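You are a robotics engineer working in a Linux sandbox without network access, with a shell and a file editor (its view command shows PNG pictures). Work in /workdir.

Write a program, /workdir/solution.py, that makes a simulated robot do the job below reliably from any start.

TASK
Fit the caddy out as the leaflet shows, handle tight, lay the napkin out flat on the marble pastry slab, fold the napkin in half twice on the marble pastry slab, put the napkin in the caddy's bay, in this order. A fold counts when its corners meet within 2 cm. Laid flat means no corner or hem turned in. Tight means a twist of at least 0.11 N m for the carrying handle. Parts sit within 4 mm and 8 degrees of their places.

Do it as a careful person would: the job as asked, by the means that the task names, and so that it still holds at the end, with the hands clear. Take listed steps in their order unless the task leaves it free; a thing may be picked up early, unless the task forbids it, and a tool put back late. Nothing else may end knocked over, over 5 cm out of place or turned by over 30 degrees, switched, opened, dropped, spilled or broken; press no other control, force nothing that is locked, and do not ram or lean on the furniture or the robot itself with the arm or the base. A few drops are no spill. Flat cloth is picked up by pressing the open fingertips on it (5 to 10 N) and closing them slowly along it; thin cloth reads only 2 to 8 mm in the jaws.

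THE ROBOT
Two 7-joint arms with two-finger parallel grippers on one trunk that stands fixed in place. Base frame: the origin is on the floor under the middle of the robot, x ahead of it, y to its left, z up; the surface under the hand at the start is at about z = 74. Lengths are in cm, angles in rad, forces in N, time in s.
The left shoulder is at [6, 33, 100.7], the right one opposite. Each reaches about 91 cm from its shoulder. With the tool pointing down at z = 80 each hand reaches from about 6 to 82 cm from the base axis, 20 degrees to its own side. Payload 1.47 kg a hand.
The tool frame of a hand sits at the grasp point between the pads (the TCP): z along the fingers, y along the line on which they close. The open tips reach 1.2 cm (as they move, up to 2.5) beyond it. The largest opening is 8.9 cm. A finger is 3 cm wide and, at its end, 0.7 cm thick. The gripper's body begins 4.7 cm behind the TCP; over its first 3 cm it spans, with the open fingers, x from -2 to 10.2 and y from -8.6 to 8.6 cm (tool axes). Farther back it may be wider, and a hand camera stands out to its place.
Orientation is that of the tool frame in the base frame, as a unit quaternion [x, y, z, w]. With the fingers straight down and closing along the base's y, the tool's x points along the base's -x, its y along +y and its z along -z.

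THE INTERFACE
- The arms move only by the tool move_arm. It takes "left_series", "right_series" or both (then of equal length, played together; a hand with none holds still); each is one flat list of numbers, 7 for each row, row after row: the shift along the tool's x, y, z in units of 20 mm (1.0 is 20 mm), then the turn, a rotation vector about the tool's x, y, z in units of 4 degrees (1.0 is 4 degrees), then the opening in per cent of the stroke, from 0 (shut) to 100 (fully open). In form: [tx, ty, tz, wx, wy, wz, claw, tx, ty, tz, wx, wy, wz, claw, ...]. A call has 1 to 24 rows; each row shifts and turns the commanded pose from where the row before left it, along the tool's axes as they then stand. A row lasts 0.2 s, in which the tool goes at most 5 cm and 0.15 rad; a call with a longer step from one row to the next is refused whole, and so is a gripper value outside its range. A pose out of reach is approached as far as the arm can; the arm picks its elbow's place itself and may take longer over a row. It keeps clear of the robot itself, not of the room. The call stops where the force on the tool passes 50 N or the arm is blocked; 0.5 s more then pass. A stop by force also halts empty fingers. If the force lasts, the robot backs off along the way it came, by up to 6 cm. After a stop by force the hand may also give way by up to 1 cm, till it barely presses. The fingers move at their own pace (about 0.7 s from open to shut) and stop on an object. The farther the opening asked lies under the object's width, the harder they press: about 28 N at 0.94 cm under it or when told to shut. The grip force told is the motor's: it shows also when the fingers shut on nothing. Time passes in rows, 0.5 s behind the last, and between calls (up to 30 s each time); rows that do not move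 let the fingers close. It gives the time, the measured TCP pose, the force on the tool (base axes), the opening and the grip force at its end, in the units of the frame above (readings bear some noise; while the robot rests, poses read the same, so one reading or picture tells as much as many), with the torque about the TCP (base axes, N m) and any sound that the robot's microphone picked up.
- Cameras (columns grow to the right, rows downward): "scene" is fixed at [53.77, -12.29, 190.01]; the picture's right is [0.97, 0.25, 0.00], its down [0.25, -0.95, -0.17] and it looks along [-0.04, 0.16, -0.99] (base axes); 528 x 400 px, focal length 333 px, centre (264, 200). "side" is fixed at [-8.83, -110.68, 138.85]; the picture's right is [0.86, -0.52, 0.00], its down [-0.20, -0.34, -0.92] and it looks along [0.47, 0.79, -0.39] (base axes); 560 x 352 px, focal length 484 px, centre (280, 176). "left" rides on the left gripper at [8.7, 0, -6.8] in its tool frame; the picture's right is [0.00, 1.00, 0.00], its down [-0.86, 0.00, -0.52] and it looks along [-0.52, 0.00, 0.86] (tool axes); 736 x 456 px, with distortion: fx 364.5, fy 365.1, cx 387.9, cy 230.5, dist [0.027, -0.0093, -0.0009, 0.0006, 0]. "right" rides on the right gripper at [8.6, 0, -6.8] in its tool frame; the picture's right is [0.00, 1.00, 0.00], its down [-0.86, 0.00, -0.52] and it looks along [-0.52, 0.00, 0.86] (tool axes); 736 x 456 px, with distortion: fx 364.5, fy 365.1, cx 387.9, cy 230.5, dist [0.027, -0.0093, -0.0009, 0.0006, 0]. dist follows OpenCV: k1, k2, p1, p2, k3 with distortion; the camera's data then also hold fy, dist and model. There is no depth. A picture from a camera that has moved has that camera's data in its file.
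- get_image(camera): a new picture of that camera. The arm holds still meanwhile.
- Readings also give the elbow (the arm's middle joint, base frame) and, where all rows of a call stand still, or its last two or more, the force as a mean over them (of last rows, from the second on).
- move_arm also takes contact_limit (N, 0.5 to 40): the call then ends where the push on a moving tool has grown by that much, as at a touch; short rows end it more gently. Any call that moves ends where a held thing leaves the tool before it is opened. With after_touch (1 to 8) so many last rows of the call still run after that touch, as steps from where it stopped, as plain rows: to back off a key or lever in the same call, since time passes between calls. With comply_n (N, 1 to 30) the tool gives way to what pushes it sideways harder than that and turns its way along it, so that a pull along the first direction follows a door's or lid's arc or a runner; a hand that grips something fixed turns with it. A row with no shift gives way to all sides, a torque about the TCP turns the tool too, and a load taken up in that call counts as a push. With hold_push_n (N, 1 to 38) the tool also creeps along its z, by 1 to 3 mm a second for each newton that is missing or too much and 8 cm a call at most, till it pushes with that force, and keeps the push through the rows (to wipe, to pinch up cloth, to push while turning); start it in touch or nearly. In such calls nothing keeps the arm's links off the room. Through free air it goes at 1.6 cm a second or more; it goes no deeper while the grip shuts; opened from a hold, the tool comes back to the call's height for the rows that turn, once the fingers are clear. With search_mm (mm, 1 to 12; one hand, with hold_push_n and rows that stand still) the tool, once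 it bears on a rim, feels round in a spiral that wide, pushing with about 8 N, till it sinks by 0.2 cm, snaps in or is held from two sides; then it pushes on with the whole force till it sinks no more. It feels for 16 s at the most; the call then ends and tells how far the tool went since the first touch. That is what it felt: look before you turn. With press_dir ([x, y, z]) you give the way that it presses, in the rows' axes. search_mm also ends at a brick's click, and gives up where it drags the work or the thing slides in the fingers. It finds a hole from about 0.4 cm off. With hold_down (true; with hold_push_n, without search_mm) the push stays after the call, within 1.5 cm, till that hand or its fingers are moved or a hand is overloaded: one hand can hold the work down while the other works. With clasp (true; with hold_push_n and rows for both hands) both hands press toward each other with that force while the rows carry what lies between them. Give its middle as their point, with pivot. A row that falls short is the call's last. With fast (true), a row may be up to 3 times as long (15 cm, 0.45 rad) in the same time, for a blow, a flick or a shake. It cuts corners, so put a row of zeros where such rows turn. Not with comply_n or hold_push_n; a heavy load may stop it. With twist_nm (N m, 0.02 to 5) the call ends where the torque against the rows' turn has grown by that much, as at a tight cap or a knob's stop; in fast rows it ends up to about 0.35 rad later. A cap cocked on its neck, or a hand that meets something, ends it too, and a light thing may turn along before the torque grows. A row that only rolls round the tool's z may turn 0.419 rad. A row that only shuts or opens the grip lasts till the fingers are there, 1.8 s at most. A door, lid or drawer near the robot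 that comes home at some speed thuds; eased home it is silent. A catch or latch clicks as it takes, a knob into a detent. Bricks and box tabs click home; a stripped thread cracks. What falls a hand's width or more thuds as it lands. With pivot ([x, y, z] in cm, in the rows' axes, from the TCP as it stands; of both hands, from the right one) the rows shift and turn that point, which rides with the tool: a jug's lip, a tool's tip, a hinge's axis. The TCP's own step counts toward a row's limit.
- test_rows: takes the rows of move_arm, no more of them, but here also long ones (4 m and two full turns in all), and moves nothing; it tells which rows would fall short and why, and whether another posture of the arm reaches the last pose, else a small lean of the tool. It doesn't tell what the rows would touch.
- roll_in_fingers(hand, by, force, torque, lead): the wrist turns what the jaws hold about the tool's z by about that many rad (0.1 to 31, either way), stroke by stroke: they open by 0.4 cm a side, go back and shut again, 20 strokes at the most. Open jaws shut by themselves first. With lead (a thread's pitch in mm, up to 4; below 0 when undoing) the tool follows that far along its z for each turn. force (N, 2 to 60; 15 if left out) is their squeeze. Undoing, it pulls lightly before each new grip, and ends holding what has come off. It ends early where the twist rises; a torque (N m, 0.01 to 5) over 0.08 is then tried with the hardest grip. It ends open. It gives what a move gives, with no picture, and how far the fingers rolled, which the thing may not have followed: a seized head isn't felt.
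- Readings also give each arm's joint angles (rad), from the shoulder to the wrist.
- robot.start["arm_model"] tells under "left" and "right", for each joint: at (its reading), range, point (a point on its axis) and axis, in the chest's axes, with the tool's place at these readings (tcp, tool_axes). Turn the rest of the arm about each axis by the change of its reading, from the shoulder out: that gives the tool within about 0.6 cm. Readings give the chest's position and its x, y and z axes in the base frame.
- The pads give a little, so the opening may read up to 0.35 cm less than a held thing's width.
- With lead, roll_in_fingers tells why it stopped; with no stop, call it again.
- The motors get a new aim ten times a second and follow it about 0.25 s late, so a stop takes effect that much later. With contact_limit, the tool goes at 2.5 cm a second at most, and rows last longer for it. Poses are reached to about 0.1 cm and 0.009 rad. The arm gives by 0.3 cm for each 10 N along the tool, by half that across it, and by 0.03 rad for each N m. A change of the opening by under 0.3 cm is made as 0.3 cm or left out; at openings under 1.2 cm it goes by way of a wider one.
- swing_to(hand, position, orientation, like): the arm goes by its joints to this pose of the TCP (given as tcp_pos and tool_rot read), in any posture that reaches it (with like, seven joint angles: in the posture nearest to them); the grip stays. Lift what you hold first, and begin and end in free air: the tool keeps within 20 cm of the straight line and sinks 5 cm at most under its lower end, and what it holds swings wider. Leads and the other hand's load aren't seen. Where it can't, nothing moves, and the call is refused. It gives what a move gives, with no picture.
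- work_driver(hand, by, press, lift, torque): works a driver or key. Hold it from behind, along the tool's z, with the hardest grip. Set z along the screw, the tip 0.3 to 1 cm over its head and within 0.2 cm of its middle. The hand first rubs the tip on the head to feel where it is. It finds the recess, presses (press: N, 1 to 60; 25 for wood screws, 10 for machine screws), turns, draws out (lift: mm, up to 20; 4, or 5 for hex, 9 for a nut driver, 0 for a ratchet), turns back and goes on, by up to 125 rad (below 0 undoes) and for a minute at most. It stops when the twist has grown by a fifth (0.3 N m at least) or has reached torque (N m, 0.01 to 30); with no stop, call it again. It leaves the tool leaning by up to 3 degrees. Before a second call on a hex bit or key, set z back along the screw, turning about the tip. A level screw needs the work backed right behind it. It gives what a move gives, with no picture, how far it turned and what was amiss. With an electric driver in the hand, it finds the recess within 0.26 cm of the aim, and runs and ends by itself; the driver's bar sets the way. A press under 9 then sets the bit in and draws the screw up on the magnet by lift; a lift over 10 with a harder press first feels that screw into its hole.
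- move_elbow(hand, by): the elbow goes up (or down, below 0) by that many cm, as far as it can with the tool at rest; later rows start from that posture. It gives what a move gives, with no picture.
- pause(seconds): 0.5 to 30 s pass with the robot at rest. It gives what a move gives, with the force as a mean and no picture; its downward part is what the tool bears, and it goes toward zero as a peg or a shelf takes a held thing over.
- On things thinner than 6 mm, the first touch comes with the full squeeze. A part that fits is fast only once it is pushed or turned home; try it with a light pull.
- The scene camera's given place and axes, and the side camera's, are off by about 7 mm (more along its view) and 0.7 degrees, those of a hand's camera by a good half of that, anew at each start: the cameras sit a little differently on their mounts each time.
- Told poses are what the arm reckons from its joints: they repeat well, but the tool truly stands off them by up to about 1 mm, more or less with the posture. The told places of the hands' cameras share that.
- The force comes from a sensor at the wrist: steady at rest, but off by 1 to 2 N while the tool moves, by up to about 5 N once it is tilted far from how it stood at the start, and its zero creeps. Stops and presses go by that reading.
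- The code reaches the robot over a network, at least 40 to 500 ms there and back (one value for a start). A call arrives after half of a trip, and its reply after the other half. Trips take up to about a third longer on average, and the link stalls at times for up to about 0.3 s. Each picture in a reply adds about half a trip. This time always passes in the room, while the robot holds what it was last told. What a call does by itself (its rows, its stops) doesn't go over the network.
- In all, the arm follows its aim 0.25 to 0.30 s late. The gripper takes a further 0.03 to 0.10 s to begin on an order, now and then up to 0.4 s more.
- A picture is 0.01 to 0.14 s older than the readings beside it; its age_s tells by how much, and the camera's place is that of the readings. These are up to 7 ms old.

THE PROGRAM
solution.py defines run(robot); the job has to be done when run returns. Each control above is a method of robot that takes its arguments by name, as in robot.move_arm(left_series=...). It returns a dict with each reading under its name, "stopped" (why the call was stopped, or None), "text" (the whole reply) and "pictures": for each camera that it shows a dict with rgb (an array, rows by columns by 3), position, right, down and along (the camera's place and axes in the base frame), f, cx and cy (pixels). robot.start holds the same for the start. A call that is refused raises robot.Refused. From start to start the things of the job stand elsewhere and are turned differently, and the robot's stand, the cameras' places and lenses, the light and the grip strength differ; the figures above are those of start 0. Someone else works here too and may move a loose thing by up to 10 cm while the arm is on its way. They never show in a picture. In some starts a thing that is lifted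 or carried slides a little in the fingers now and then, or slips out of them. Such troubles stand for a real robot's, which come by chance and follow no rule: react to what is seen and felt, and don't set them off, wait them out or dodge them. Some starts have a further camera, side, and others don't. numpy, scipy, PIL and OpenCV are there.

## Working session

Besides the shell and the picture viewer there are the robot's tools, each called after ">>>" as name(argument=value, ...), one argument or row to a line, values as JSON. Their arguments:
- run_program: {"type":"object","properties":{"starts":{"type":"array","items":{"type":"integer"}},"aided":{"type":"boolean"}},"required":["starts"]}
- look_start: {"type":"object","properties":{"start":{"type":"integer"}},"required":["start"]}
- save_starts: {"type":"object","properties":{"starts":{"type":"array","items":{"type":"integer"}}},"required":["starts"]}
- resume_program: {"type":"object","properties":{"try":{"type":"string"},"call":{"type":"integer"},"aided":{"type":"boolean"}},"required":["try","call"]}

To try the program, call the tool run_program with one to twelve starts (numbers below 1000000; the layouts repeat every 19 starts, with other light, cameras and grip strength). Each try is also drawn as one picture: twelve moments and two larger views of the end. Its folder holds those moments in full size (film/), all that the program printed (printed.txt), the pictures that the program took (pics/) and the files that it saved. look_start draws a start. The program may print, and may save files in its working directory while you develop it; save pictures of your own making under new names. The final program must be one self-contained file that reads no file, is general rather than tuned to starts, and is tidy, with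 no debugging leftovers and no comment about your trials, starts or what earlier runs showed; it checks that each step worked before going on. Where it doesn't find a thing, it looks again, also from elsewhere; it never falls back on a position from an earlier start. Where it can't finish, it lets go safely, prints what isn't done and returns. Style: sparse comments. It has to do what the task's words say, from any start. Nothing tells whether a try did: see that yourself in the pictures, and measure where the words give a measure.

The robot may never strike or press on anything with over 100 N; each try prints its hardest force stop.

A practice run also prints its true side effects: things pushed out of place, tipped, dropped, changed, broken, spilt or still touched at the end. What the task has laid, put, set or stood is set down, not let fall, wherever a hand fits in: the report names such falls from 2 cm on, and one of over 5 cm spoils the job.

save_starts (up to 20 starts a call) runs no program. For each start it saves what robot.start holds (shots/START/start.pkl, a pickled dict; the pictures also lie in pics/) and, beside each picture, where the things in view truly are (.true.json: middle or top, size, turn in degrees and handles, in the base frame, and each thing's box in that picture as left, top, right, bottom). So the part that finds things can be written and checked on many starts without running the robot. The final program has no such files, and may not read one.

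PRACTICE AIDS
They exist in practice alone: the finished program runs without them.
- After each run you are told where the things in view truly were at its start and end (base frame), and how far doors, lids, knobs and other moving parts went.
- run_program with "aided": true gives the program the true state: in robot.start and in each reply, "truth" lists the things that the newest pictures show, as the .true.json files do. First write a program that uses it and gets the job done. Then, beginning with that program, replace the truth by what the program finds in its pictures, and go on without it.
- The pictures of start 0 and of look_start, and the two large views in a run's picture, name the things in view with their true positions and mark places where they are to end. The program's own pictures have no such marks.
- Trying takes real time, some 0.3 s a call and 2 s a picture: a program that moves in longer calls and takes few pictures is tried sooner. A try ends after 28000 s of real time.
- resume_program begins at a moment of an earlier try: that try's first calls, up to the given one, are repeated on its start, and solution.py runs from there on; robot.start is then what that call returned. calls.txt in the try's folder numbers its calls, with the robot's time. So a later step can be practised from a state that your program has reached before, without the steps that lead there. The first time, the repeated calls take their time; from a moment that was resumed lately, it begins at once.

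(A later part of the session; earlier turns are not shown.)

```bash
cd /workdir; sed -n 1,380p src/cloth_do.py
```

```text
# ---------------------------------------------------------------- handling the napkin

LOOSE = 25.0
INSET = 2.2
RIDGE_LEANS = np.linspace(-0.36, 0.36, 7)
PINNING = -0.02
JUT, GAP, FACE = 2.35, 0.5, 1.2
BITE = 3.4
WIDEST = 28.5


class Hold:
    """A way to set fingers down across an edge of the napkin, of one hand or of two that stand `span` apart.

    The inner finger stands `bite` inside the edge when the jaws are `width` open; pinned, it stays there as they move.
    The frame lies between the shut fingertips, with x outward. The cloth is drawn along x (sense 1) or against it
    (sense -1, which turns it over). A tilt lowers the outer finger. A chord is stretched once it hangs.
    """

    def __init__(self, kind, edge, out, bite=BITE, width=4.0, pinned=True, tilt=0.022, span=0.0, sense=1, tilts=()):
        self.kind, self.depth = kind, bite - (not pinned) * width / 2
        self.frame = Rect(edge - self.depth * out, bearing(out))
        self.points = np.array([(0, span / 2), (0, -span / 2)] if span else [(0, 0)], float)
        self.width, self.pinned, self.span, self.sense = width, pinned, span, sense
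        self.tilts, self.by_faces = dict(enumerate((tilt, *tilts))), bool(tilts)
        self.stretch = max(WIDEST / span, 1) if kind == "chord" else 1
        self.tag = bite, width, pinned, tilt

    def spreading(self, outline, needs):
        """Notes the outline that the lay should give, and the pairs of places that the next step will need."""
        self.outline = np.multiply(outline, (self.sense, 1.0))
        self.needs = [np.multiply(pairs, (self.sense, 1.0)) for pairs in needs]
        self.hang = abs(self.outline[:, 0]).max()
        return self

    def like(self, other):
        return (self.kind == other.kind and norm(self.frame.centre - other.frame.centre) < 4
                and abs(wrap(self.frame.angle - other.frame.angle)) < 0.4)


def sheet(front, aside=0.0):
    return Rect((front - SIDE / 2, aside), 0, (SIDE, SIDE)).corners()


def whole(hold, front):
    """A hold that leaves the whole napkin open, with its leading hem at `front`."""
    a, b, c, d = Rect((front - SIDE / 2, 0), 0, [SIDE - 7] * 2).corners()
    return hold.spreading(sheet(front), [[(a, b), (c, d)], [(b, c), (d, a)]])


def by_tip(place, out, sense):
    depth = 4.2
    end = depth - SIDE * math.sqrt(2)
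    return Hold("tip", place, out, depth + 2.3, 4.6, False, 0.004, sense=sense).spreading(
        [(depth, 0), (end + 17, 16), (end, 0), (end + 17, -16)],
        [[[(end + 3, 0), (end + 13, 10 * side)] for side in (-1, 1)]])


def by_chord(first, second, centre, sense):
    middle, out = (first + second) / 2, across(unit(first - second))
    out *= math.copysign(1, out @ (middle - centre))
    return whole(Hold("chord", middle + 2.3 * out, out, 4.6, 4.6, False, 0.004, norm(first - second), sense), 2.8)


def by_hem(hem, sense, inset=INSET, **pinch):
    span = min(hem.length, SIDE) - 2 * inset
    hold = Hold("hem" if hem.length > SIDE - 3.5 else "part", hem.ends.mean(0), -hem.inward, span=span, sense=sense, **pinch)
    front = hold.depth - 0.4
    if hold.kind == "hem":
        return whole(hold, front)
    side = 1 if hem.corner[1] > hem.corner[0] else -1
    near = side * (span / 2 + inset)
    return hold.spreading(sheet(front, near - side * SIDE / 2), [[[(front - INSET, near), (front - SIDE + INSET, near)]]])


def by_faces(kind, brink, edge, length, sense, tilts):
    """A hold on the part of the folded napkin that juts out over the brink, `length` from the given edge."""
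    end = edge.ends.mean(0) + length * edge.inward
    return Hold(kind, end, edge.inward, brink.local(end)[0] - GAP, 5.5, -math.cos(FACE), FACE, sense=sense, tilts=tilts)


def facing(cloth, way):
    """The edge from which the cloth stretches in that way."""
    return max(cloth.edges, key=lambda edge: edge.inward @ way)


def by_stroke(place, out, bite, beyond, span=0.0):
    return [(-short, Hold("stroke", place, out, bite, min(bite + beyond, 8.4) - short, tilt=PINNING, span=span))
            for short in (0, 1, 2)]


def ways_to_spread(cloth):
    """Holds that may open the napkin further, each with its worth."""
    tips = cloth.tips()[:5]
    for sense in (1, -1):
        for hem in cloth.hems:
            if hem.length > 13:
                worth = 20 + 5 * sum(hem.corner) if hem.length > SIDE - 3.5 else 0.55 * hem.length - 1 + 3 * sum(hem.corner)
                yield worth, by_hem(hem, sense)
        for likeness, place, out in tips:
            yield 5 * likeness + 0.3 * (norm(place - cloth.centre) - 20), by_tip(place, out, sense)
        for pair in itertools.combinations(tips, 2):
            first, second = (place - 3.8 * out for _, place, out in pair)
            if 12 < norm(first - second) < 38:
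                worth = 6 + 5 * (pair[0][0] + pair[1][0]) - 5 * ramp(norm(first - second), 24, 30)
                yield worth, by_chord(first, second, cloth.centre, sense)


def ways_to_turn(cloth, flip):
    """Holds that lay the nearly open napkin anew, by a hem with few dents."""
    dents = np.array([depth for depth, _, _ in cloth.dents] * 2)
    for index, edge in enumerate(cloth.edges):
        for sense in (1, -1):
            gaps = np.linalg.norm(cloth.outline[:, None] - np.linspace(*edge.ends, 7)[1:-1], axis=-1).min(0)
            yield (26 + 5 * sense * (-1 if flip else 1) - 0.75 * dents[3 * index:3 * index + 4].sum() - 2 * gaps.max(),
                   by_hem(edge, sense))


def narrowed(station, by):
    first, second = (position for position, _ in station.values())
    return {hand: (position + side * by / 2 * unit(second - first), axes)
            for side, (hand, (position, axes)) in zip((1, -1), station.items())}


class Napkin:
    """Lays the napkin out, folds it twice and stows it; a look after each move tells how far it has come.

    A path is a list of (frame of the hold, height of the fingertips, key); the hands' leans are chosen at whole keys.
    """

    def __init__(self, rig, room, slab, fitter):
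        self.rig, self.room, self.slab, self.fitter = rig, room, slab, fitter
        self.table = Rect(slab.centre + (4, 4), slab.angle, slab.size + 8)
        self.centre, self.spines = slab.centre + (10, 0), []
        self.idle, self.widest, self.dented, self.held = 0, 0.0, np.inf, np.zeros(2)
        self.chance, self.eases, self.barred = np.random.default_rng(int(1000 * rig.table)), {}, []
        self.under, self.doubt, self.checked, self.undone = [], 0.0, False, 0

    @property
    def caddy(self):
        return self.fitter.caddy

    @property
    def bay(self):
        return Rect(self.caddy.world(BAY_CENTRE), self.caddy.angle, BAY)

    def floor(self, xy):
        return self.rig.table + (CADDY_TOP - BAY_DEPTH) * (self.caddy.margin(xy) > 0)

    def look(self):
        rig, slab = self.rig, self.slab
        height = 42 if self.spines else 52
        for spot in (self.centre, slab.centre, self.bay.centre, slab.centre + (20, 0), slab.centre + (20, 30)):
            hand, other = HANDS[::1 if spot[1] > 8 else -1]
            self.room.park(other)
            views, aim, cloth = [], spot, None
            while len(views) < 3 and (cloth is None or len(cloth.cut)):
                out = ray(rig.outward(hand, aim))
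                views.append(self.room.view(hand, aim + 4 * out, height, -4 * out))
                try:
                    cloth = Cloth(views, spot, self.floor(spot) + 0.2 + 0.25 * len(self.spines), slab)
                except Failed:
                    break
                spot = self.centre = cloth.centre
                aim = (spot + cloth.cut.mean(0)) / 2 if len(cloth.cut) else spot
            if hand == "left":
                self.room.park(hand)
            if cloth:
                return cloth
        raise Failed("the napkin was not found")

    # -------- planning

    def grips(self, hold, hands, frame, z, key):
        """Fingertips, heading and wrist angle of each hand when the hold stands at `frame`."""
        grips = {}
        for hand, (point, side) in hands.items():
            before, tips = hold.frame.world(point), at(frame.world(point * (hold.stretch if key > 0.99 else 1)), z)
            start, spin = hold.frame.angle + side, wrap(frame.angle - hold.frame.angle)
            outward = self.rig.outward(hand, before)
            wrist = wrap(start - outward) + spin - wrap(self.rig.outward(hand, tips) - outward)
            grips[hand] = tips, start + spin, wrist
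        return grips

    def posture(self, hold, hands, frame, z, key=0):
        """The room left and the hands' axes. On the table the fingers lean only along the edge."""
        height = z - self.floor(frame.centre)
        down, out = height < 0.1, ray(frame.angle)

        def leans(hand, tips, heading):
            away, ways = ray(self.rig.outward(hand, tips)), np.outer(RIDGE_LEANS, ray(heading))
            if hold.by_faces and (down or hold.kind == "fold"):
                ways = np.zeros((1, 2))
            elif not down:
                ways = np.concatenate([ways, np.outer(np.linspace(0.1, 0.2 + 0.07 * min(height, 15), 6), away)])
            # Under load the arm sags so that the finger nearer to its shoulder bears more.
            ways = ways - (hold.tilts.get(key, 0) + down * 0.007 * out @ away) * out
            return np.stack([np.linalg.norm(ways, axis=1), np.arctan2(ways[:, 1], ways[:, 0])], 1)

        frame = Rect(frame.centre + down * hold.pinned * hold.width / 2 * out, frame.angle)
        return self.room.postures(self.grips(hold, hands, frame, z, key), leans, finger_shape(hold.width if down else 1.5),
                                  5.0 if height < 5 else 0.5)

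    def shares(self, hold):
        """The ways to share out a hold among the hands as (room left, hands), best first."""
        ways = [dict(zip(hands, zip(hold.points, sides))) for hands in itertools.permutations(HANDS[::-1], len(hold.points))
                for sides in itertools.product((np.pi / 2, -np.pi / 2), repeat=len(hands))]
        ways = [(self.posture(hold, hands, hold.frame, self.floor(hold.frame.centre))[0], hands) for hands in ways]
        return sorted(ways, key=lambda way: -way[0])

    def ease(self, first, second):
        """How well the hands can take hold at two places."""
        key = frozenset(map(tuple, np.round([first, second])))
        if key not in self.eases:
            hold = Hold("", (first + second) / 2, across(unit(first - second)), 2, 4, False, 0, span=norm(first - second))
            self.eases[key] = self.shares(hold)[0][0] - 2.5 * unit(first - second)[0] ** 2
        return self.eases[key]

    def goals(self, hold):
        """Frames at which a hold may end so that the napkin lies well, each with its merit."""
        exact, drawn = hold.kind in ("hem", "slide"), hold.kind != "slide"
        area, least, ample = (self.slab, 2.5, 3.0) if exact else (self.table, 0.0, 3.5)
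        middle, back = hold.outline.mean(0), np.array([-hold.sense * drawn, 0])
        rim = np.concatenate(np.linspace(hold.outline, np.roll(hold.outline, 1, 0), 4, False))
        passed = np.concatenate([rim, rim + 2.5 * back])
        places = self.slab.centre + lattice(*[np.arange(-14.5, 14.6, 1.0)] * 2)
        for angle in self.slab.angle + np.radians(np.arange(0, 360, 90 if exact else 15)):
            turned, spin = Rect((0, 0), angle), abs(wrap(angle - hold.frame.angle))
            if spin > (1.9 if drawn else 0.8):
                continue
            centres = places - turned.world(middle)
            swept = at(centres[:, None] + turned.world(passed), self.rig.table)
            room = np.min([area.margin(centres[:, None] + turned.world(hold.outline)).min(1) - least,
                           self.table.margin(centres[:, None] + turned.world(hold.points * hold.stretch + (hold.hang + 5) * back)).min(1) - 3.5,
                           self.room.distance(swept).min(1) - 0.1, -self.caddy.margin(swept).max(1) - 1.5], 0)
            merit = (np.sqrt(np.clip(room, 0, ample)) - 0.2 * spin
                     - 0.1 * np.linalg.norm(places - self.rig.shoulder["left"][:2], axis=1))
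            merit[room < 0] = -np.inf
            for _ in range(10 if exact else 4):
                best = np.argmax(merit)
                if merit[best] > -np.inf:
                    goal = Rect(centres[best], angle)
                    ease = max(min(self.ease(*goal.world(pair)) for pair in pairs) for pairs in hold.needs)
                    yield 6 + merit[best] + max(ease, -5), goal
                merit[np.linalg.norm(places - places[best], axis=1) < (1.8 if exact else 3.0)] = -np.inf

    def lays(self, hold):
        """Paths that hang the napkin up and draw it out on the slab."""
        return [(merit, self.drawn_out(hold, goal)) for merit, goal in self.goals(hold)]

    def hung_up(self, hold, frame, height):
        """The path that takes the hold to a height over the table at `frame`."""
        source = self.floor(hold.frame.centre)
        over = source > self.rig.table
        shift, spin = frame.centre - hold.frame.centre, wrap(frame.angle - hold.frame.angle)
        return [(Rect(hold.frame.centre + ramp(t, 0.4 * over, 1) * shift, hold.frame.angle + ramp(t, 0.33, 1) * spin),
                 source + (self.rig.table + height + 4 * over - source) * ramp(t, 0, 0.6 - 0.2 * over), t)
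                for t in np.linspace(0, 1, 11)[1:]]

    def along(self, goal, points):
        """A path from (distance ahead of the goal, height, key)."""
        return [(Rect(goal.world((ahead, 0)), goal.angle), self.rig.table + height, key) for ahead, height, key in points]

    def drawn_out(self, hold, goal):
        run, top = hold.hang + 5, hold.hang + 2
        slope = np.array([(0, 3.2), (3, 4.2), (hold.hang - 4, hold.hang - 3), (run, top)]).T
        points = [(-hold.sense * left, np.interp(left, *slope), 2 - left / run)
                  for left in np.linspace(run, 0, math.ceil(run / 3) + 1)[1:]]
        return self.hung_up(hold, Rect(goal.world((-hold.sense * run, 0)), goal.angle), top) + self.along(goal, points)

    def halvings(self, hold):
        """Paths that hang the napkin up, lay its lower half down turned over, and bring the held half back over it."""
        length, radius = SIDE - hold.depth, SIDE / 2 - hold.depth
        points = [(-1, length - 0.5, 1.2), (-5.5, length - 3, 1.4), (-12, length - 9.5, 1.6), (-18.5, length - 16, 1.8),
                  (-22.5, length - 17, 2), (-SIDE / 2, 0.93 * radius, 2.6)]
        points += [(0.93 * radius * math.cos(angle) - SIDE / 2, 0.93 * radius * math.sin(angle), key)
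                   for angle, key in ((1.25, 3), (0.95, 3.3), (0.65, 3.6))]
        points = [(ahead + hold.depth, height, key) for ahead, height, key in points]
        points += [(-0.8, 3.8, 3.8), (0, 2.5, 4)]
        for angle, place in itertools.product(self.slab.angle + np.array([0, np.pi]),
                                              self.slab.world(lattice(np.arange(-10, 11, 4), (-2, 0, 2)))):
            spin, goal = abs(wrap(angle - hold.frame.angle)), Rect(place + (SIDE / 4 - hold.depth) * ray(angle), angle)
            swept = at(goal.world(lattice(hold.depth + np.linspace(-18, 3, 6), np.linspace(-17.5, 17.5, 8))), self.rig.table)
            room = min(self.slab.margin(swept).min(), self.room.distance(swept).min() - 0.1, -self.caddy.margin(swept).max() - 1.5)
            if spin < 1.9 and room > 0:
                hanging = Rect(goal.world((hold.depth + 3.5, 0)), angle)
                yield (math.sqrt(min(room, 4)) - 0.2 * spin - 0.08 * abs(place[0] - 47) + 0.05 * place[1],
                       self.hung_up(hold, hanging, length + 2) + self.along(goal, points))

    def arc(self, hold, edge, short):
        """The path that carries the held edge over and lays it on the given one."""
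        shift = edge.ends.mean(0) + (hold.depth + short) * edge.inward - hold.frame.centre
        path, spin = [], wrap(bearing(edge.inward) - hold.frame.angle)
        for t in np.arange(1, 13) / 12:
            height = (14.5 - 0.7 * hold.depth) * (0.7 * (1 - abs(2 * t - 1)) + 0.3 * abs(math.sin(np.pi * t)) ** 0.7)
            height = height if t <= 0.5 else (1.8 if hold.by_faces else 2.5) + 0.82 * height
            path.append((Rect(hold.frame.centre + t * shift, hold.frame.angle + t * spin), self.rig.table + height, 4 * t))
        return [(0, path)]

    def into_bay(self, hold):
        """Paths that let the hanging packet trail over the caddy's side wall and down into the bay."""
        source, floor = self.floor(hold.frame.centre), self.floor(self.bay.centre)
        lift = [(Rect(hold.frame.world((-back, 0)), hold.frame.angle), source + height, key)
                for back, height, key in ((2, 7, 1), (7, 13, 1.4), (11, 16, 1.7))]
        for bearing_, cruise in itertools.product(self.bay.angle + np.array([0, np.pi]), (23, 33)):
            way, angle = ray(bearing_), bearing_ + np.pi * (hold.sense < 0)
            start, spin = lift[-1][0].centre, wrap(angle - hold.frame.angle)
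            end = self.bay.centre - 16 * way
            flight = [(Rect(start + t * (end - start), hold.frame.angle + t * spin), self.rig.table + cruise, 2 + t)
                      for t in np.linspace(0, 1, 9)]
            lowest = np.array([at(frame.world([(0, -8), (0, 0), (0, 8)]), z - 16) for frame, z, _ in flight])
            descent = [(Rect(self.bay.centre + (ahead + 1.6 - hold.depth) * way, angle), floor + height, key) for ahead, height, key in
                       ((-16, 17, 4), (-13, 15.2, 4.3), (-8, 13.5, 4.6), (-3, 11.3, 5), (2, 7.6, 5.5), (6.5, 2.5, 6))]
            if self.room.distance(lowest).min() > 2.0:
                yield -0.1 * (cruise - 23) - 0.3 * abs(spin), lift + flight + descent

    def route(self, hold, hands, path, least):
        """The room left on a path, and the hands' poses along it from the pinch on."""
        path = [(hold.frame, self.floor(hold.frame.centre), 0)] + path
        postures = []
        for frame, z, key in [point for point in path if abs(point[2] - round(point[2])) < 1e-6][::-1]:
            postures.insert(0, self.posture(hold, hands, frame, z, round(key)))
            if postures[0][0] <= least:
                return least, None
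        stations, score = [{} for _ in path], min(posture[0] for posture in postures)
        for hand in hands:
            swings = np.array([split(posture[1][hand])[0] for posture in postures])
            for station, (frame, z, key) in zip(stations, path):
                tips, heading, _ = self.grips(hold, hands, frame, z, key)[hand]
                axes = turn([np.interp(key, range(len(swings)), column) for column in swings.T]) @ tool(heading)
                station[hand] = tips - TIP * axes[:, 2], axes
            positions, axes = (np.array(column) for column in zip(*[station[hand] for station in stations]))
            score = min(score, self.room.margins(hand, positions, axes, finger_shape(0)).min() + 0.5)
        return score, stations

    def leaving(self, station, way, ahead, up, grip):
        return {hand: (*self.rig.in_reach(hand, position + at(ahead * way, up), axes), grip)
                for hand, (position, axes, *_) in station.items()}

    def doable(self, stations, way):
        rig = self.rig
        order = sorted(HANDS[::-1], key=lambda hand: hand in stations[0])
        before = [{hand: rig.in_reach(hand, stations[0][hand][0] + 9 * UP, stations[0][hand][1])
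                   if hand in stations[0] else rig.parked(hand)} for hand in order]
        after = [self.leaving(stations[-1], way, 3, 4, None), {"left": rig.parked("left")}]
        return rig.possible(before + stations + after)

    def choose(self, options, paths, test=True):
        """The best of the (worth, hold) options that can be done, as (merit, hold, path, stations)."""
        best = (-np.inf,)
        for worth, hold in sorted(options, key=lambda option: -option[0]):
            if worth + 3 * AMPLE + 2 < best[0] or any(hold.like(other) for other in self.barred):
                continue
            shares = self.shares(hold)
            for merit, path in sorted(paths(hold) if shares[0][0] > 0 else [], key=lambda option: -option[0]):
                for bound, hands in shares:
                    least = max((best[0] + 0.1 - worth - merit) / 2, 0)
                    score, stations = self.route(hold, hands, path, least) if bound > least else (least, None)
                    if score > least and (not test or self.doable(stations, hold.sense * ray(path[-1][0].angle))):
                        best = worth + merit + 2 * score, hold, path, stations
        return best

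    # -------- moving

    def opened(self, hold, station, width):
        """The poses and grips that set the fingertips on the surface, `width` apart."""
        poses = {}
        for hand, (position, axes) in station.items():
            tips = position + TIP * axes[:, 2] + at(hold.pinned * width / 2 * ray(hold.frame.angle), FINGER * abs(axes[2, 0]))
            poses[hand] = tips - tip_length(width) * axes[:, 2], axes, percent(width)
        return poses

    def approach(self, goals):
        """Takes two hands that are nearly there together, else one after the other."""
        rig = self.rig
        if len(goals) == 2 and all(norm(rig.pose(hand)[0] - position) < 15 and norm(rig.pose(hand)[1] - axes) < 0.8
                                   for hand, (position, axes, _) in goals.items()):
            return rig.move([goals])
        for hand in HANDS:
            if hand not in goals or hand == "left" and len(goals) == 2:
```

```bash
cd /workdir; sed -n 381,744p src/cloth_do.py
```

```text
                self.room.park(hand)
        for hand in sorted(goals, reverse=True):
            self.room.reach(hand, goals[hand][:2], goals[hand][2])

    def press(self, stations, force):
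        """Sets the fingertips down at the first station, and takes them through the others while they press."""
        rig, first = self.rig, stations[0]
        with suppress(Slipped):
            rig.move([{hand: (position + 0.3 * UP, axes) for hand, (position, axes, _) in first.items()}], 1.0, contact_limit=4)
        for part in ([first] * 5, stations + stations[-1:] * 2):
            with suppress(Slipped):
                rig.play({hand: rig.rows([station[hand] for station in part]) for hand in first}, hold_push_n=force)

    def rub(self, stations, force):
        self.approach({hand: (position + 3 * UP, axes, grip) for hand, (position, axes, grip) in stations[0].items()})
        self.press(stations, force)

    def grasp(self, hold, station):
        """Feels for the table's side with the lower finger, and shuts the fingers on the cloth's faces."""
        rig, (hand,), out = self.rig, station, at(ray(hold.frame.angle), 0)
        position, axes, grip = self.opened(hold, station, hold.width)[hand]
        self.approach({hand: (position + 6 * out, axes, grip)})
        rig.go(hand, (position + 0.5 * out,), step=1.5)
        touched = rig.go(hand, (position - (GAP + 0.8) * out,), step=0.2, contact_limit=3)
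        side = (rig.pose(hand)[0] - position) @ out + GAP
        log(rig, 'side', touched, side, rig.force(hand))
        self.room.brink = Rect(self.room.brink.world((side, 0)), self.room.brink.angle)
        if abs(side) > 0.6:
            rig.go(hand, (position + 6 * out,), step=1.5)
            raise Halted("the table's side is elsewhere")
        poses = [self.opened(hold, station, width)[hand] for width in np.linspace(hold.width, 0, 8)]
        self.glide([{hand: (position + (side - 0.25 * ramp(i, 7, 2)) * out, axes, grip)}
                    for i, (position, axes, grip) in enumerate(poses[:1] + poses + poses[-1:] * 2)], 2)

    def lift_off(self, hands):
        self.glide([{hand: (self.rig.pose(hand)[0] + 4 * UP,) for hand in hands}], 2)

    def stroke(self, hold, path, stations):
        """Pins the cloth with one finger while the other sweeps outward over it."""
        self.rub([self.opened(hold, stations[0], width) for width in np.linspace(0, hold.width, int(hold.width / 0.5))], 5)
        self.lift_off(stations[0])

    def slide(self, hold, path, stations):
        self.rub([self.opened(hold, station, hold.width) for station in stations], 4)
        self.lift_off(stations[0])
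        self.centre = path[-1][0].centre
        self.barred.clear()

    def holding(self, hold, hands):
        log(self.rig, 'widths', [self.rig.width(h) for h in hands])
        return all(self.rig.width(hand) > 0.06 for hand in hands)

    def glide(self, stations, step):
        """Moves on through the stations, also after a slip or where an arm falls a little short."""
        while stations:
            try:
                return self.rig.move(stations, step)
            except (Slipped, Short) as stop:
                gaps = [max(norm(pose[0] - self.rig.pose(hand)[0]) for hand, pose in station.items()) for station in stations]
                if isinstance(stop, Short) and min(gaps) > 7:
                    raise
                stations = stations[int(np.argmin(gaps)) + isinstance(stop, Short):]

    def let_go(self, way):
        """Opens the fingers a little above the surface and draws them off, so that the edge falls flat."""
        rig = self.rig
        station = {hand: rig.pose(hand) for hand in HANDS if rig.grip[hand] < 5}
        station = {hand: (at(position, max(position[2], self.floor(position) - TIP * axes[2, 2] + 1.6 * (rig.width(hand) > 0.06))), axes)
                   for hand, (position, axes) in station.items()}
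        if station:
            self.glide([station], 2)
            with suppress(Slipped):
                rig.move([{hand: (None, None, LOOSE) for hand in station} | {"rows": 3}])
            self.glide([self.leaving(station, way, 3, 4, LOOSE)], 2)

    def put_down(self):
        """Lowers what is still held until the fingers bear, and lets go."""
        rig = self.rig
        for hand in HANDS:
            position = rig.pose(hand)[0]
            if rig.grip[hand] < 5 and rig.width(hand) > 0.06:
                with suppress(Halted):
                    rig.go(hand, (at(position, self.floor(position) + TIP + 3),), step=0.5, contact_limit=4)
        with suppress(Halted):
            self.let_go(np.zeros(2))

    def tauten(self, hold, stations):
        """Draws the hands apart until the cloth between them is taut; gives the stations for that span."""
        rig, taut = self.rig, False
        self.glide([narrowed(stations[0], hold.span * (hold.stretch - 1))], 4.5)
        with suppress(Slipped):
            taut = rig.move(stations[:1], 1.0, contact_limit=2.5)
        short = sum(norm(rig.pose(hand)[0] - position) for hand, (position, _) in stations[0].items())
        log(rig, 'TAUT', taut, hold.span, WIDEST - short, [rig.force(hand) for hand in HANDS], [rig.width(hand) for hand in HANDS])
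        return [narrowed(station, short + 0.8 * taut) for station in stations]

    def aim(self, hold, frame, stations):
        """Moves the end of a fold's path onto the hem that has come to lie on the slab.

        Sideways it goes only half of the way, since the lower layer is drawn along.
        """
        seam = Rect(frame.world((hold.depth, 0)), frame.angle)
        hem, flaw = trailing_hem([self.rig.look(hand) for hand in HANDS], seam, self.rig.table + 0.1, self.slab)
        self.under, self.doubt = hem.ends, 3 * np.clip(flaw - 0.6, 0, 1)
        log(self.rig, 'SEAM', seam.local(hem.ends), flaw); self.seen_hem(seam)
        angle = np.clip(wrap(bearing(-hem.inward) - seam.angle), -0.12, 0.12)
        found = Rect(seam.world(np.clip(seam.local(hem.ends.mean(0)) * (1, 0.5), -4, 4)), seam.angle + angle)
        return (Rect(found.world(seam.local(frame.centre)), found.angle),
                [{hand: (at(found.world(seam.local(position)), position[2]), turn(angle * UP) @ axes)
                  for hand, (position, axes) in station.items()} for station in stations])

    def carry(self, hold, path, stations):
        """Pinches the cloth up and takes it along the path."""
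        def upto(key):
            return next(i for i, point in enumerate(path, 1) if point[2] > key - 0.01)

        if hold.by_faces:
            self.grasp(hold, stations[0])
        else:
            self.rub([self.opened(hold, stations[0], width) for width in np.linspace(hold.width, 0, int(hold.width / 0.4))], 7)
        hands, step, self.dented = list(stations[0]), 3.0 if hold.by_faces else 4.5, np.inf
        trial, hung, frame = 3 + (hold.kind == "stow"), upto(4 if hold.kind == "stow" else 1), path[-1][0]
        if self.holding(hold, hands):
            self.glide(stations[1:trial], step)
            if self.holding(hold, hands):
                self.glide(stations[trial:hung + (hold.stretch == 1)], step)
                rest = stations[hung + 1:] if hold.stretch == 1 else self.tauten(hold, stations[hung:])
                if hold.kind != "fold":
                    self.rig.call("pause", seconds=1.0)
                step = {"stow": 2.0, "half": 2.5}.get(hold.kind, step)
                if hold.kind == "half":
                    self.glide(stations[hung + 1:upto(3) + 1], step)
                    frame, rest = self.aim(hold, frame, stations[upto(3):])
                self.glide(rest, step)
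                self.holding(hold, hands)
                return self.finish(hold, frame)
            self.glide([{hand: (position + 2.5 * UP, axes) for hand, (position, axes) in station.items()}
                        for station in stations[trial - 2::-1]], step)
        self.let_go(np.zeros(2))

    def finish(self, hold, frame):
        """Lets go at the end of a path, and strokes out the edge that was held."""
        way = hold.sense * ray(frame.angle)
        self.centre = frame.centre - {"half": 4, "fold": 5, "stow": 5, "tip": 20}.get(hold.kind, 14) * way
        carried = [hold.frame.axes @ spine * (hold.sense, 1) @ frame.axes for spine in self.spines]
        self.spines = {"half": [-way], "fold": self.spines + [-way], "stow": carried}.get(hold.kind, [])
        self.held, self.checked = way * (hold.kind == "hem"), False
        self.barred.clear()
        self.let_go(way)
        self.released(hold, frame)
        if hold.kind in ("hem", "half"):
            self.smooth(frame.centre + hold.depth * way, way, 7.8, 0.3, hold.span)

    def attempt(self, options, paths, action):
        """Does the best of the options; tells whether there was one."""
        t = time.process_time()
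        plan = self.choose(options, paths)[1:]
        log_plan(self, plan, options, t)
        if plan:
            try:
                action(*plan)
            except Halted as halt:
                log(self.rig, 'HALT', halt)
                self.barred.append(plan[0])
                self.put_down()
        return bool(plan)

    # -------- the steps

    def spread(self, cloth, options=None):
        if options is None:
            bounds = np.prod(cv2.minAreaRect(cloth.outline.astype(np.float32))[1])
            stuck = 0.88 * bounds < cloth.area < 0.6 * SIDE ** 2 and self.idle % 2 == 0 or self.idle % 4 == 3
            options = [option for option in ways_to_spread(cloth) if not stuck or option[1].kind == "tip"]
        options = [(worth + min(self.idle, 4) * self.chance.normal(), hold) for worth, hold in options]
        if not self.attempt(options, self.lays, self.carry):
            outs = [ray(angle) for angle in np.arange(0, 2 * np.pi, 0.7)]
            options = [(0, by_tip(cloth.outline[np.argmax(cloth.outline @ out)], out, 1)) for out in outs]
            if not self.attempt(options, self.lays, self.carry):
                self.barred.clear()
                self.shake_off()

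    def shake_off(self):
        """Frees the hands of any cloth that has caught on them, over the slab."""
        rig = self.rig
        for hand in HANDS:
            self.room.park(OTHER[hand])
            spot = self.slab.world((0, 12 if hand == "left" else 0))
            heading = rig.outward(hand, spot)
            self.room.reach(hand, rig.in_reach(hand, at(spot, rig.table + 30), tool(heading)), 0)
            rig.go(hand, *[(*rig.in_reach(hand, at(spot, rig.table + height), tool(heading + spin, lean)), 0)
                           for height, spin, lean in ((12, 0, 0.8), (12, 1.5, 0), (12, -1.5, 0), (30, 0, 0))])

    def smooth(self, place, out, bite, beyond, span=0.0):
        """Strokes the cloth out toward a place on its edge, or toward two; tells whether there was room for it."""
        def still(hold):
            return [(0, [(hold.frame, self.floor(hold.frame.centre), 0)])]

        return (self.attempt(by_stroke(place, out, bite, beyond, span), still, self.stroke)
                or bool(span) and any([self.smooth(place + side * span * across(out), out, bite, beyond) for side in (-0.5, 0.5)]))

    def sliding(self, hold, goal):
        way, spin = goal.centre - hold.frame.centre, wrap(goal.angle - hold.frame.angle)
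        return [(Rect(hold.frame.centre + t * way, hold.frame.angle + t * spin), self.floor(goal.centre), t)
                for t in np.linspace(0, 1, math.ceil(max(norm(way) / 0.8, abs(spin) / 0.04)) + 2)[1:]]

    def shift(self, cloth):
        """Slides the open napkin to a better place on the slab, if there is one."""
        def paths(hold):
            return [(merit, path) for merit, goal in self.goals(hold) if len(path := self.sliding(hold, goal)) > 3]

        return self.attempt([(0, whole(Hold("slide", cloth.shape.centre, -edge.inward, 3.5, 7.0, False, 0), SIDE / 2))
                             for edge in edges_of(cloth.shape)[:2]], paths, self.slide)

    def from_brink(self, cloth, length, holds, paths):
        """Slides the folded napkin until it juts out over the brink; when it does, carries it off by its faces."""
        brink = self.room.brink
        edge = facing(cloth, ray(brink.angle))
        way = unit(sum(np.sign(side.way @ edge.inward) * side.way for side in cloth.edges if abs(side.way @ edge.inward) > 0.7))
        edge = Hem(*(edge.ends.mean(0) + np.outer((1, -1), HALF / 2 * across(way))))
        end = edge.ends.mean(0) + length * edge.inward
        jut, along = brink.local(end)
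        log(self.rig, 'jut', jut, edge.inward @ brink.axes[1])
        if abs(jut - JUT) < 0.45 and abs(edge.inward @ brink.axes[1]) < 0.04:
            if self.attempt(holds(edge), lambda hold: paths(hold, edge), self.carry):
                return True
            places = [along + 4, along - 4]
        else:
            places = np.clip(along + np.array([0, 4, -4, 8, -8]), 11 - SLAB[0] / 2, SLAB[0] / 2 - 11)
        for place in places:
            there = Hem(*brink.world([(JUT - length, place + HALF / 2), (JUT - length, place - HALF / 2)]))
            if abs(place) < SLAB[0] / 2 - 10 and self.choose(holds(there), lambda hold: paths(hold, there))[1:]:
                goal = Rect(brink.world((JUT - 6, place)), brink.angle + np.pi / 2)
                hold = Hold("slide", end - 6 * edge.inward, across(edge.inward), 2.0, 4.0, False, 0)
                return self.attempt([(0, hold)], lambda hold: [(0, self.sliding(hold, goal))], self.slide)
        return False

    def lay_out(self, cloth):
        """One move toward the napkin lying flat on the slab; when it does, the first fold."""
        depths = [depth for depth, _, _ in cloth.dents]
        if cloth.area < 0.83 * SIDE ** 2 or max(depths) > 6:
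            return self.spread(cloth)
        dents = sorted((dent for dent in cloth.dents if dent[0] > (1.0 if self.idle < 7 else 1.6)), key=lambda dent: -dent[0])
        dented, before = sum(depth for depth, _, _ in dents), self.dented
        astray = self.slab.margin(cloth.corners).min() < 0.2
        if dents and dented < min(before - 1.0, 7 + 5 * self.held.any()) and not (astray and len(dents) > 1):
            self.dented = dented
            if any([self.smooth(place, out, max(4.8, depth + 1.5), depth) for depth, place, out in dents[:3]]):
                return
        if dents or astray or not self.fold(cloth):
            flip = bool(dents) and before < np.inf and max(depths[::3]) > max(depths) - 0.3
            options = [(worth + min(self.idle, 3) * self.chance.normal(), hold) for worth, hold in ways_to_turn(cloth, flip)]
            self.attempt(options, self.lays, self.carry) or self.shift(cloth) or self.spread(cloth)

    def fold(self, cloth):
        return self.attempt([(-2 * edge.inward @ self.held, Hold("half", edge.ends.mean(0), -edge.inward, span=edge.length - 2 * INSET))
                             for edge in cloth.edges], self.halvings, self.carry)

    def fold_again(self, cloth):
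        def holds(edge):
            return [(0, by_faces("fold", self.room.brink, edge, SIDE, -1, (0.35, 0, -0.25, -0.6)))]

        index = min(self.open_corners(cloth), key=lambda index: self.room.brink.local(cloth.corners[index])[0])
        self.under, self.doubt = [cloth.top_corner(index)[0], cloth.dents[3 * index][1]], 0.0
        return self.from_brink(cloth, SIDE, holds, lambda hold, edge: self.arc(hold, edge, 0.8))

    def stow(self, cloth):
        def holds(edge):
            return [(4 * tilt, by_faces("stow", self.room.brink, edge, HALF, sense, (0.55, 0, 0, 0, sense * tilt / 2, sense * tilt)))
                    for tilt in (0.5, 0.25, 0, -0.2) for sense in (1, -1)]

        self.under = []
        if self.juts(cloth):
            self.room.park("right")
            self.fitter.find_caddy()
        return self.from_brink(cloth, HALF, holds, lambda hold, edge: self.into_bay(hold))

    def tuck_in(self, cloth):
        """Slides the packet to the middle of the bay."""
        holds = [Hold("slide", cloth.shape.centre, edge.inward, 2.0, 4.0, False, 0) for edge in cloth.edges[:2]]
        spin = wrap(4 * (self.bay.angle - cloth.shape.angle)) / 4
        return self.attempt([(0, hold) for hold in holds],
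                            lambda hold: [(0, self.sliding(hold, Rect(self.bay.centre, hold.frame.angle + spin)))], self.slide)

    def unfold(self, cloth):
        """Opens a fold that came out badly, if it can by the top layer's hem."""
        options = None
        if len(self.spines) == 1:
            edge = facing(cloth, self.spines[0])
            tops = sorted((cloth.top_corner(index) for index in self.open_corners(cloth)), key=lambda top: top[0] @ edge.way)
            hem = Hem(*(end + (np.clip((top - end) @ edge.inward, 0, 4) + 2.5 * (match < 0.75)) * edge.inward
                        for end, (top, match) in zip(edge.ends, tops)))
            options = [(30 + 3 * sense, by_hem(hem, sense, 4.5, bite=6.2, pinned=False, tilt=0)) for sense in (1, -1)]
        self.spines, self.undone = [], self.undone + 1
        self.spread(cloth, options)

    def juts(self, cloth):
        return self.room.brink.local(cloth.outline)[:, 0].max() > 0

    def misfit(self, cloth):
        """How far the outline is from that of a napkin folded as often as this one was."""
        long = [len(self.spines) == 1 and abs(edge.way @ self.spines[0]) < 0.7 for edge in cloth.edges]
        gaps = abs(np.array([edge.length for edge in cloth.edges]) - np.where(long, SIDE, HALF))
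        return max(gaps.max(), max(dent[0] for dent in cloth.dents[::3]) - 0.3) - 2.5 * self.juts(cloth)

    def open_corners(self, cloth):
        """The corners of the outline at which the napkin's own corners lie."""
        return np.argsort(cloth.corners @ sum(self.spines))[:3 - len(self.spines)]

    def gap(self, cloth, index):
        """How far apart the layers' corners lie there, from the top one, the outline and what was seen beneath."""
        top, match = cloth.top_corner(index)
        corners = [top, cloth.dents[3 * index][1]] + [point for point in self.under if norm(point - top) < 9]
        gap = max(norm(a - b) for a, b in itertools.combinations(corners, 2)) + 6 * max(0.85 - match, 0) + self.doubt
        self.seen_gap(cloth, index, gap, corners, match)
        return gap

    def mend(self, cloth):
        """Strokes out or undoes a fold whose corners do not meet; tells whether it had to."""
        gaps = {} if self.checked or self.juts(cloth) else {index: self.gap(cloth, index) for index in self.open_corners(cloth)}
        fair, limit = MEETING[len(self.spines) - 1]
        worst, before = max(gaps.values(), default=0), self.dented
        self.dented = min(worst, before)
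        if fair < worst < min(before - 0.3, 4) and any([self.smooth(*cloth.dents[3 * index][1:], 6.0, -0.2)
                                                        for index, gap in gaps.items() if gap > fair]):
            return True
        self.checked = worst < limit + 0.1 * self.undone
        if not self.checked:
            self.unfold(cloth)
        return not self.spines

    def advance(self, cloth):
        """Makes the next move; tells whether the napkin lies folded in the bay instead."""
        on_caddy = self.caddy.margin(cloth.outline).max() > 0
        while self.spines and (self.misfit(cloth) > 4 or on_caddy and (len(self.spines) == 1 or self.bay.margin(cloth.centre) < 3)):
            self.spines.pop()
        progress = cloth.area + 2 * SIDE ** 2 * len(self.spines)
        self.idle = 0 if progress > self.widest + 30 or progress < self.widest - 400 else self.idle + 1
        self.widest = max(self.widest, progress) if self.idle else progress
        log(self.rig, 'STAGE', len(self.spines), self.idle, self.spines and self.misfit(cloth))
        if not self.spines:
            self.lay_out(cloth)
        elif self.idle > 12 or self.misfit(cloth) > 2.5:
            self.unfold(cloth)
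        elif on_caddy and self.bay.margin(cloth.corners).min() < -0.5:
            self.tuck_in(cloth) or self.unfold(cloth)
        elif not self.mend(cloth):
            if on_caddy:
                return True
            (self.fold_again if len(self.spines) == 1 else self.stow)(cloth) or self.unfold(cloth)
        return False

    def do(self):
        for _ in range(MOVES):
            try:
                if self.advance(self.look()):
                    return
            except Halted:
                self.put_down()
        raise Failed("the napkin is not " + ("laid flat and folded", "folded a second time", "in the bay")[len(self.spines)])


MOVES, HALF = 70, 16.3
MEETING = (1.4, 2.1), (1.9, 2.4)
```

```bash
cd /workdir; cat src/cloth_see.py
```

```text
# ---------------------------------------------------------------- seeing the napkin

SIDE = 33.0
PITCH = SIDE / 8
STRIPE = 0.75
CHECK = PITCH - STRIPE


def disc(radius):
    size = 2 * int(round(radius)) + 1
    return cv2.getStructuringElement(cv2.MORPH_ELLIPSE, (size, size))


def largest(mask):
    labels, _ = ndimage.label(mask)
    return ndimage.binary_fill_holes(labels == 1 + np.argmax(np.bincount(labels.ravel())[1:]))


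def straight(points, hem, picked):
    """The line (normal, offset) through most of the picked points, which lie about along a hem."""
    along, inward = ((points - hem.ends.mean(0)) @ way for way in (hem.way, hem.inward))
    line = np.array([0, np.median(inward[picked]) if picked.sum() > 10 else 0])
    for _ in range(8 * (picked.sum() > 10)):
        line = np.polyfit(along, inward, 1, w=picked / np.hypot(1, (inward - np.polyval(line, along)) / 0.25))
    normal = hem.inward - line[0] * hem.way
    return np.array([*normal, normal @ hem.ends.mean(0) + line[1]])


def crossing(*lines):
    return np.linalg.lstsq(np.array(lines)[:, :2], np.array(lines)[:, 2], rcond=None)[0]


class Hem:
    """A straight stretch of the napkin's own edge, with the cloth on its left."""

    def __init__(self, start, end):
        self.ends, self.length, self.way = np.array([start, end]), norm(end - start), unit(end - start)
        self.inward = across(self.way)
        self.checks, self.corner = [], [0.0, 0.0]


def edges_of(shape):
    corners = shape.corners()
    return [Hem(start, end) for start, end in zip(corners, np.roll(corners, -1, 0))]


class Cloth:
    """The napkin as pictures from above show it: outline, whole checks and hems."""

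    def __init__(self, views, centre, z, slab):
        self.grid = grid = Grid(centre, 42, 0.125, z)
        self.rgb, self.seen = np.zeros(grid.shape + (3,), np.uint8), np.zeros(grid.shape, bool)
        for view in views:
            seen = view.sees(grid.points)
            self.rgb[seen], self.seen = view.sample(view.rgb, grid.points)[seen], self.seen | seen
        self.tone = greenness(self.rgb)
        sure = self.seen & (self.tone > 0.25)
        if sure.sum() * grid.step ** 2 < 30:
            raise Failed("the napkin is not in view")
        green = (self.seen & (self.tone > 0.33 * np.median(self.tone[sure]))).astype(np.uint8)
        green = cv2.morphologyEx(green, cv2.MORPH_OPEN, disc(1))
        self.mask = self._with_border(largest(cv2.morphologyEx(green, cv2.MORPH_CLOSE, disc(1.1 / grid.step))), slab)
        self.green = (green > 0) & self.mask
        self.area = self.mask.sum() * grid.step ** 2
        self.centre = grid.xy[self.mask].mean(0)
        self.cut = grid.xy[ndimage.binary_dilation(self.mask, iterations=8) & ~self.seen]
        contour = max(cv2.findContours(self.mask.astype(np.uint8), cv2.RETR_EXTERNAL,
                                       cv2.CHAIN_APPROX_NONE)[0], key=len)
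        self.outline = grid.place(contour[:, 0, ::-1])
        if cv2.contourArea(self.outline.astype(np.float32), oriented=True) < 0:
            self.outline = self.outline[::-1]
        self.checks = self._whole_checks()
        self.hems = self._hems()

    def _with_border(self, mask, slab):
        """Adds the pale stripes along the edge, which are yellower than marble and greener than wood."""
        logs = np.log(cv2.GaussianBlur(self.rgb.astype(np.float32), (0, 0), 1.0) + 4)
        away, on_slab, pale = ndimage.distance_transform_edt(~mask) * self.grid.step, slab.margin(self.grid.xy), mask.copy()
        for ground, tint, rise in ((on_slab > 0.5, logs[..., 1] - logs[..., 2], 0.065), (on_slab < -0.5, self.tone, 0.15)):
            ring = (ground & self.seen & (away > 1.3) & (away < 3)).astype(np.float32)
            weight = cv2.GaussianBlur(ring, (0, 0), 12)
            beside = cv2.GaussianBlur(tint * ring, (0, 0), 12) / (weight + 1e-6)
            pale |= ground & self.seen & (away < 1.1) & (weight > 0.01) & (tint > beside + rise)
        return largest(mask | cv2.morphologyEx(pale.astype(np.uint8), cv2.MORPH_OPEN, disc(2)))

    @cached_property
    def shape(self):
        """The rectangle that fits the outline best."""
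        centre, size, angle = cv2.minAreaRect(self.outline.astype(np.float32))
        rect = Rect(centre, math.radians(angle), size)
        for _ in range(3):
            local = rect.local(self.outline)
            axis = np.argmin(rect.size / 2 - abs(local), 1)
            sides = [local[(axis == i) & (sign * local[:, i] > 0)] for i in (0, 1) for sign in (-1, 1)]
            if min(map(len, sides)) < 10:
                break
            spread = np.concatenate([(side - side.mean(0)) @ (1, 1j) * (1j if i < 2 else 1) for i, side in enumerate(sides)])
            low, high = np.reshape([np.median(side[:, i // 2]) for i, side in enumerate(sides)], (2, 2)).T
            rect = Rect(rect.world((low + high) / 2), rect.angle + np.angle((spread ** 2).sum()) / 2, high - low)
        return rect

    @cached_property
    def corners(self):
        """Where the straight lines along the outline's four sides cross."""
        lines = [straight(self.outline, edge, (abs((self.outline - edge.ends.mean(0)) @ edge.way) < edge.length / 2 - 1.5)
                          & ((self.outline - edge.ends[0]) @ edge.inward < 4)) for edge in edges_of(self.shape)]
        return np.array([crossing(lines[index - 1], line) for index, line in enumerate(lines)])

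    @cached_property
    def edges(self):
        return [Hem(start, end) for start, end in zip(self.corners, np.roll(self.corners, -1, 0))]

    @cached_property
    def dents(self):
        """Where the outline falls short of a whole napkin's, as (depth, place on the outline, way out)."""
        dents = []
        for index, edge in enumerate(self.edges):
            before, after = self.edges[index - 1], self.edges[index - 3]
            out = -unit(edge.inward + before.inward)
            near = self.outline[np.argmin(np.linalg.norm(self.outline - edge.ends[0], axis=1))]
            gap = norm(near - edge.ends[0])
            dents.append((gap, near, out if gap < 1.5 else unit(out + unit(edge.ends[0] - near))))
            along, inward = ((self.outline - edge.ends[0]) @ way for way in (edge.way, edge.inward))
            for share in (0.27, 0.73):
                notch = inward * ((inward < 8) & (abs(along - share * edge.length) < 0.23 * edge.length)
                                  & (np.minimum(along, edge.length - along) > 2 + 1.5 * inward))
                short = SIDE - before.length - share * (after.length - before.length)
                place = self.outline[np.argmax(notch)] if notch.max() > short else edge.ends[0] + share * edge.length * edge.way
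                dents.append((max(notch.max(), short), place, -edge.inward))
        return dents

    def covers(self, xy):
        return self.grid.read(self.mask, xy) > 0.5

    def top_corner(self, index):
        """The top layer's corner near that of the outline, found by its checks, and how well these match."""
        step, ways = self.grid.step, np.array([self.edges[index].way, -self.edges[index - 1].way])
        span, reach = np.arange(0, 2 * PITCH, step), np.arange(-1.4, 3.4 + 2 * PITCH, step)
        checks = cv2.GaussianBlur(np.outer(*[span % PITCH < CHECK] * 2).astype(np.float32), (0, 0), 1.5)
        matches = []
        for spins in itertools.product(np.linspace(-0.15, 0.15, 7), repeat=2):
            axes = np.array([ray(bearing(way) + spin) for way, spin in zip(ways, spins)])
            patch = self.grid.read(self.green, self.corners[index] + lattice(reach, reach) @ axes).reshape(len(reach), -1)
            match = cv2.matchTemplate(cv2.GaussianBlur(patch, (0, 0), 1.5), checks, cv2.TM_CCOEFF_NORMED)
            merit = match - 0.045 * step * np.indices(match.shape).sum(0)
            cell = np.unravel_index(np.argmax(merit), merit.shape)
            matches.append((merit[cell], match[cell], self.corners[index] + reach[list(cell)] @ axes, axes))
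        _, match, corner, axes = max(matches, key=lambda found: found[0])
        beyond = lattice((-0.5, -0.35), np.linspace(0.4, 3, 8))
        striped = [self.grid.read(self.mask & ~self.green, corner + strip @ axes).mean() > 0.6 for strip in (beyond, beyond[:, ::-1])]
        whole = self.grid.read(self.green, corner + lattice(*[np.linspace(0.4, 3, 8)] * 2) @ axes).mean()
        return corner - STRIPE * np.array(striped) @ axes, match * whole

    def _whole_checks(self):
        checks = []
        labels, _ = ndimage.label(self.green)
        for index, box in enumerate(ndimage.find_objects(labels), 1):
            xy = self.grid.xy[box][labels[box] == index]
            area = len(xy) * self.grid.step ** 2
            if not 0.72 * CHECK ** 2 < area < 1.3 * CHECK ** 2:
                continue
            centre = xy.mean(0)
            angle = (np.angle(np.sum(((xy - centre) @ [1, 1j]) ** 4)) + np.pi) / 4
            local = (xy - centre) @ np.array([ray(angle), across(ray(angle))]).T
            sides = np.ptp(local, axis=0)
            if area > 0.86 * sides.prod() and np.all(abs(sides - CHECK) < 0.65):
                checks.append((centre, angle))
        return checks

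    def _hems(self):
        hems = []
        probe = np.array([(out, side) for out in (1.5, 2.2, 2.9) for side in (-1.1, 0, 1.1)])
        for (centre, angle), quarter in itertools.product(self.checks, range(4)):
            out = ray(angle + quarter * np.pi / 2)
            edge = centre + out * CHECK / 2
            beyond = edge + probe @ np.array([out, across(out)])
            if self.covers(beyond).any() or self.grid.read(self.seen, beyond).min() < 0.5:
                continue
            found = Hem(*self._follow(self.outline[np.argmin(np.linalg.norm(self.outline - edge, axis=1))], across(out)))
            if abs(found.way @ out) > 0.13 or not -0.5 < (edge - found.ends[0]) @ found.inward < STRIPE + 0.5:
                continue
            for hem in hems:
                if np.linalg.norm(hem.ends - found.ends, axis=1).max() < 2.5:
                    break
            else:
                hems.append(hem := found)
            hem.checks.append(centre)
        for hem, other, end in itertools.product(hems, hems, (0, 1)):
            if abs(other.way @ hem.way) < 0.25 and norm(other.ends[1 - end] - hem.ends[end]) < 2.6:
                reach = (other.ends[0] - hem.ends[0]) @ other.inward / (hem.way @ other.inward)
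                gap = np.linalg.norm(self.outline - hem.ends[0] - reach * hem.way, axis=1).min()
                hem.corner[end] = 1.0 if gap < 0.55 else 0.5
        return [hem for hem in hems if len(hem.checks) > 1 or any(hem.corner)]

    def tips(self):
        """Jutting points of the outline as (likeness to a true corner, place, way out), best first."""
        steps = np.linalg.norm(np.diff(self.outline, axis=0, append=self.outline[:1]), axis=1)
        run = np.cumsum(steps) - steps

        def outline_at(offset):
            return np.stack([np.interp(run + offset, run, xy, period=steps.sum()) for xy in self.outline.T], -1)

        arms = [(outline_at(5.0 * side) - outline_at(0.5 * side)) @ [1, 1j] for side in (-1, 1)]
        bend = np.angle(-arms[1] / arms[0])
        slope = np.gradient(cv2.GaussianBlur(self.tone, (0, 0), 1.0))
        slope = (slope[0] + 1j * slope[1]) * ndimage.binary_erosion(self.mask, iterations=6)
        weave = slope ** 4 / (abs(slope) ** 2 + 1e-9)
        tips = []
        for i in np.flatnonzero((bend > 0.6) & (bend == ndimage.maximum_filter1d(bend, 41, mode="wrap"))):
            out = np.angle(-sum(arm[i] / abs(arm[i]) for arm in arms))
            near = np.linalg.norm(self.grid.xy - self.outline[i], axis=-1) < 8.0
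            grain = weave[near].sum() / (abs(weave[near]).sum() + 1e-9)
            square = np.mean([np.real(grain * np.conj(arm[i] / abs(arm[i])) ** 4) for arm in arms])
            tips.append((square - 0.6 * abs(bend[i] - np.pi / 2), self.outline[i], ray(out)))
        return sorted(tips, key=lambda tip: -tip[0])

    def _follow(self, point, way):
        """The ends of the straight run of the outline through a point."""
        count = len(self.outline)
        middle = int(np.argmin(np.linalg.norm(self.outline - point, axis=1)))
        ring = np.roll(self.outline, count // 2 - middle, axis=0)
        for tolerance in (0.7, 0.9, 1.0):
            off = np.flatnonzero(abs((ring - point) @ across(way)) > tolerance)
            first = off[off < count // 2].max(initial=-1) + 1
            run = ring[first:off[off > count // 2].min(initial=count)]
            along = (run - point) @ way
            core = run[(along > along.min() + 0.8) & (along < along.max() - 0.8)]
            if len(core) > 20:
                point, fitted = core.mean(0), np.linalg.svd(core - core.mean(0), full_matrices=False)[2][0]
                way = fitted * np.sign(fitted @ way)
        along, off = (run - point) @ way, (run - point) @ across(way)
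        ends = []
        for limit, sign in ((along.min(), 1), (along.max(), -1)):
            near = abs(along - limit - 2.0 * sign) < 1.0
            ends.append(point + limit * way + (np.median(off[near]) if near.any() else 0) * across(way))
        return ends


def trailing_hem(views, seam, z, slab):
    """The hem that lies along the seam's y axis while the rest hangs, and how far it is from lying flat."""
    points = [np.zeros((0, 2))]
    for view in views:
        with suppress(Failed):
            cloth = Cloth([view], seam.centre, z, slab)
            points.append(cloth.outline[cloth.grid.read(ndimage.binary_erosion(cloth.seen, iterations=8), cloth.outline) > 0.5])
    points = np.concatenate(points)
    ahead, aside = seam.local(points).T
    right, front, left, _ = edges_of(Rect(seam.world((-SIDE / 2, 0)), seam.angle, (SIDE, SIDE)))
    ends = []
    for sign, side in ((-1, right), (1, left)):
        line = straight(points, front, (ahead > -5) & (abs(sign * aside - 10.5) < 4))
        ends.append(crossing(line, straight(points, side, (sign * aside > 11) & (abs(points @ line[:2] - line[2] - 3.5) < 2.5))))
    hem, middle = Hem(*ends), points[(ahead > -5) & (abs(aside) < 12)]
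    if len(middle) < 50:
        return front, np.inf
    return hem, max(np.percentile(abs((middle - ends[0]) @ hem.inward), 85), abs(hem.length - SIDE),
                    *(np.linalg.norm(points - end, axis=1).min() for end in ends))
```

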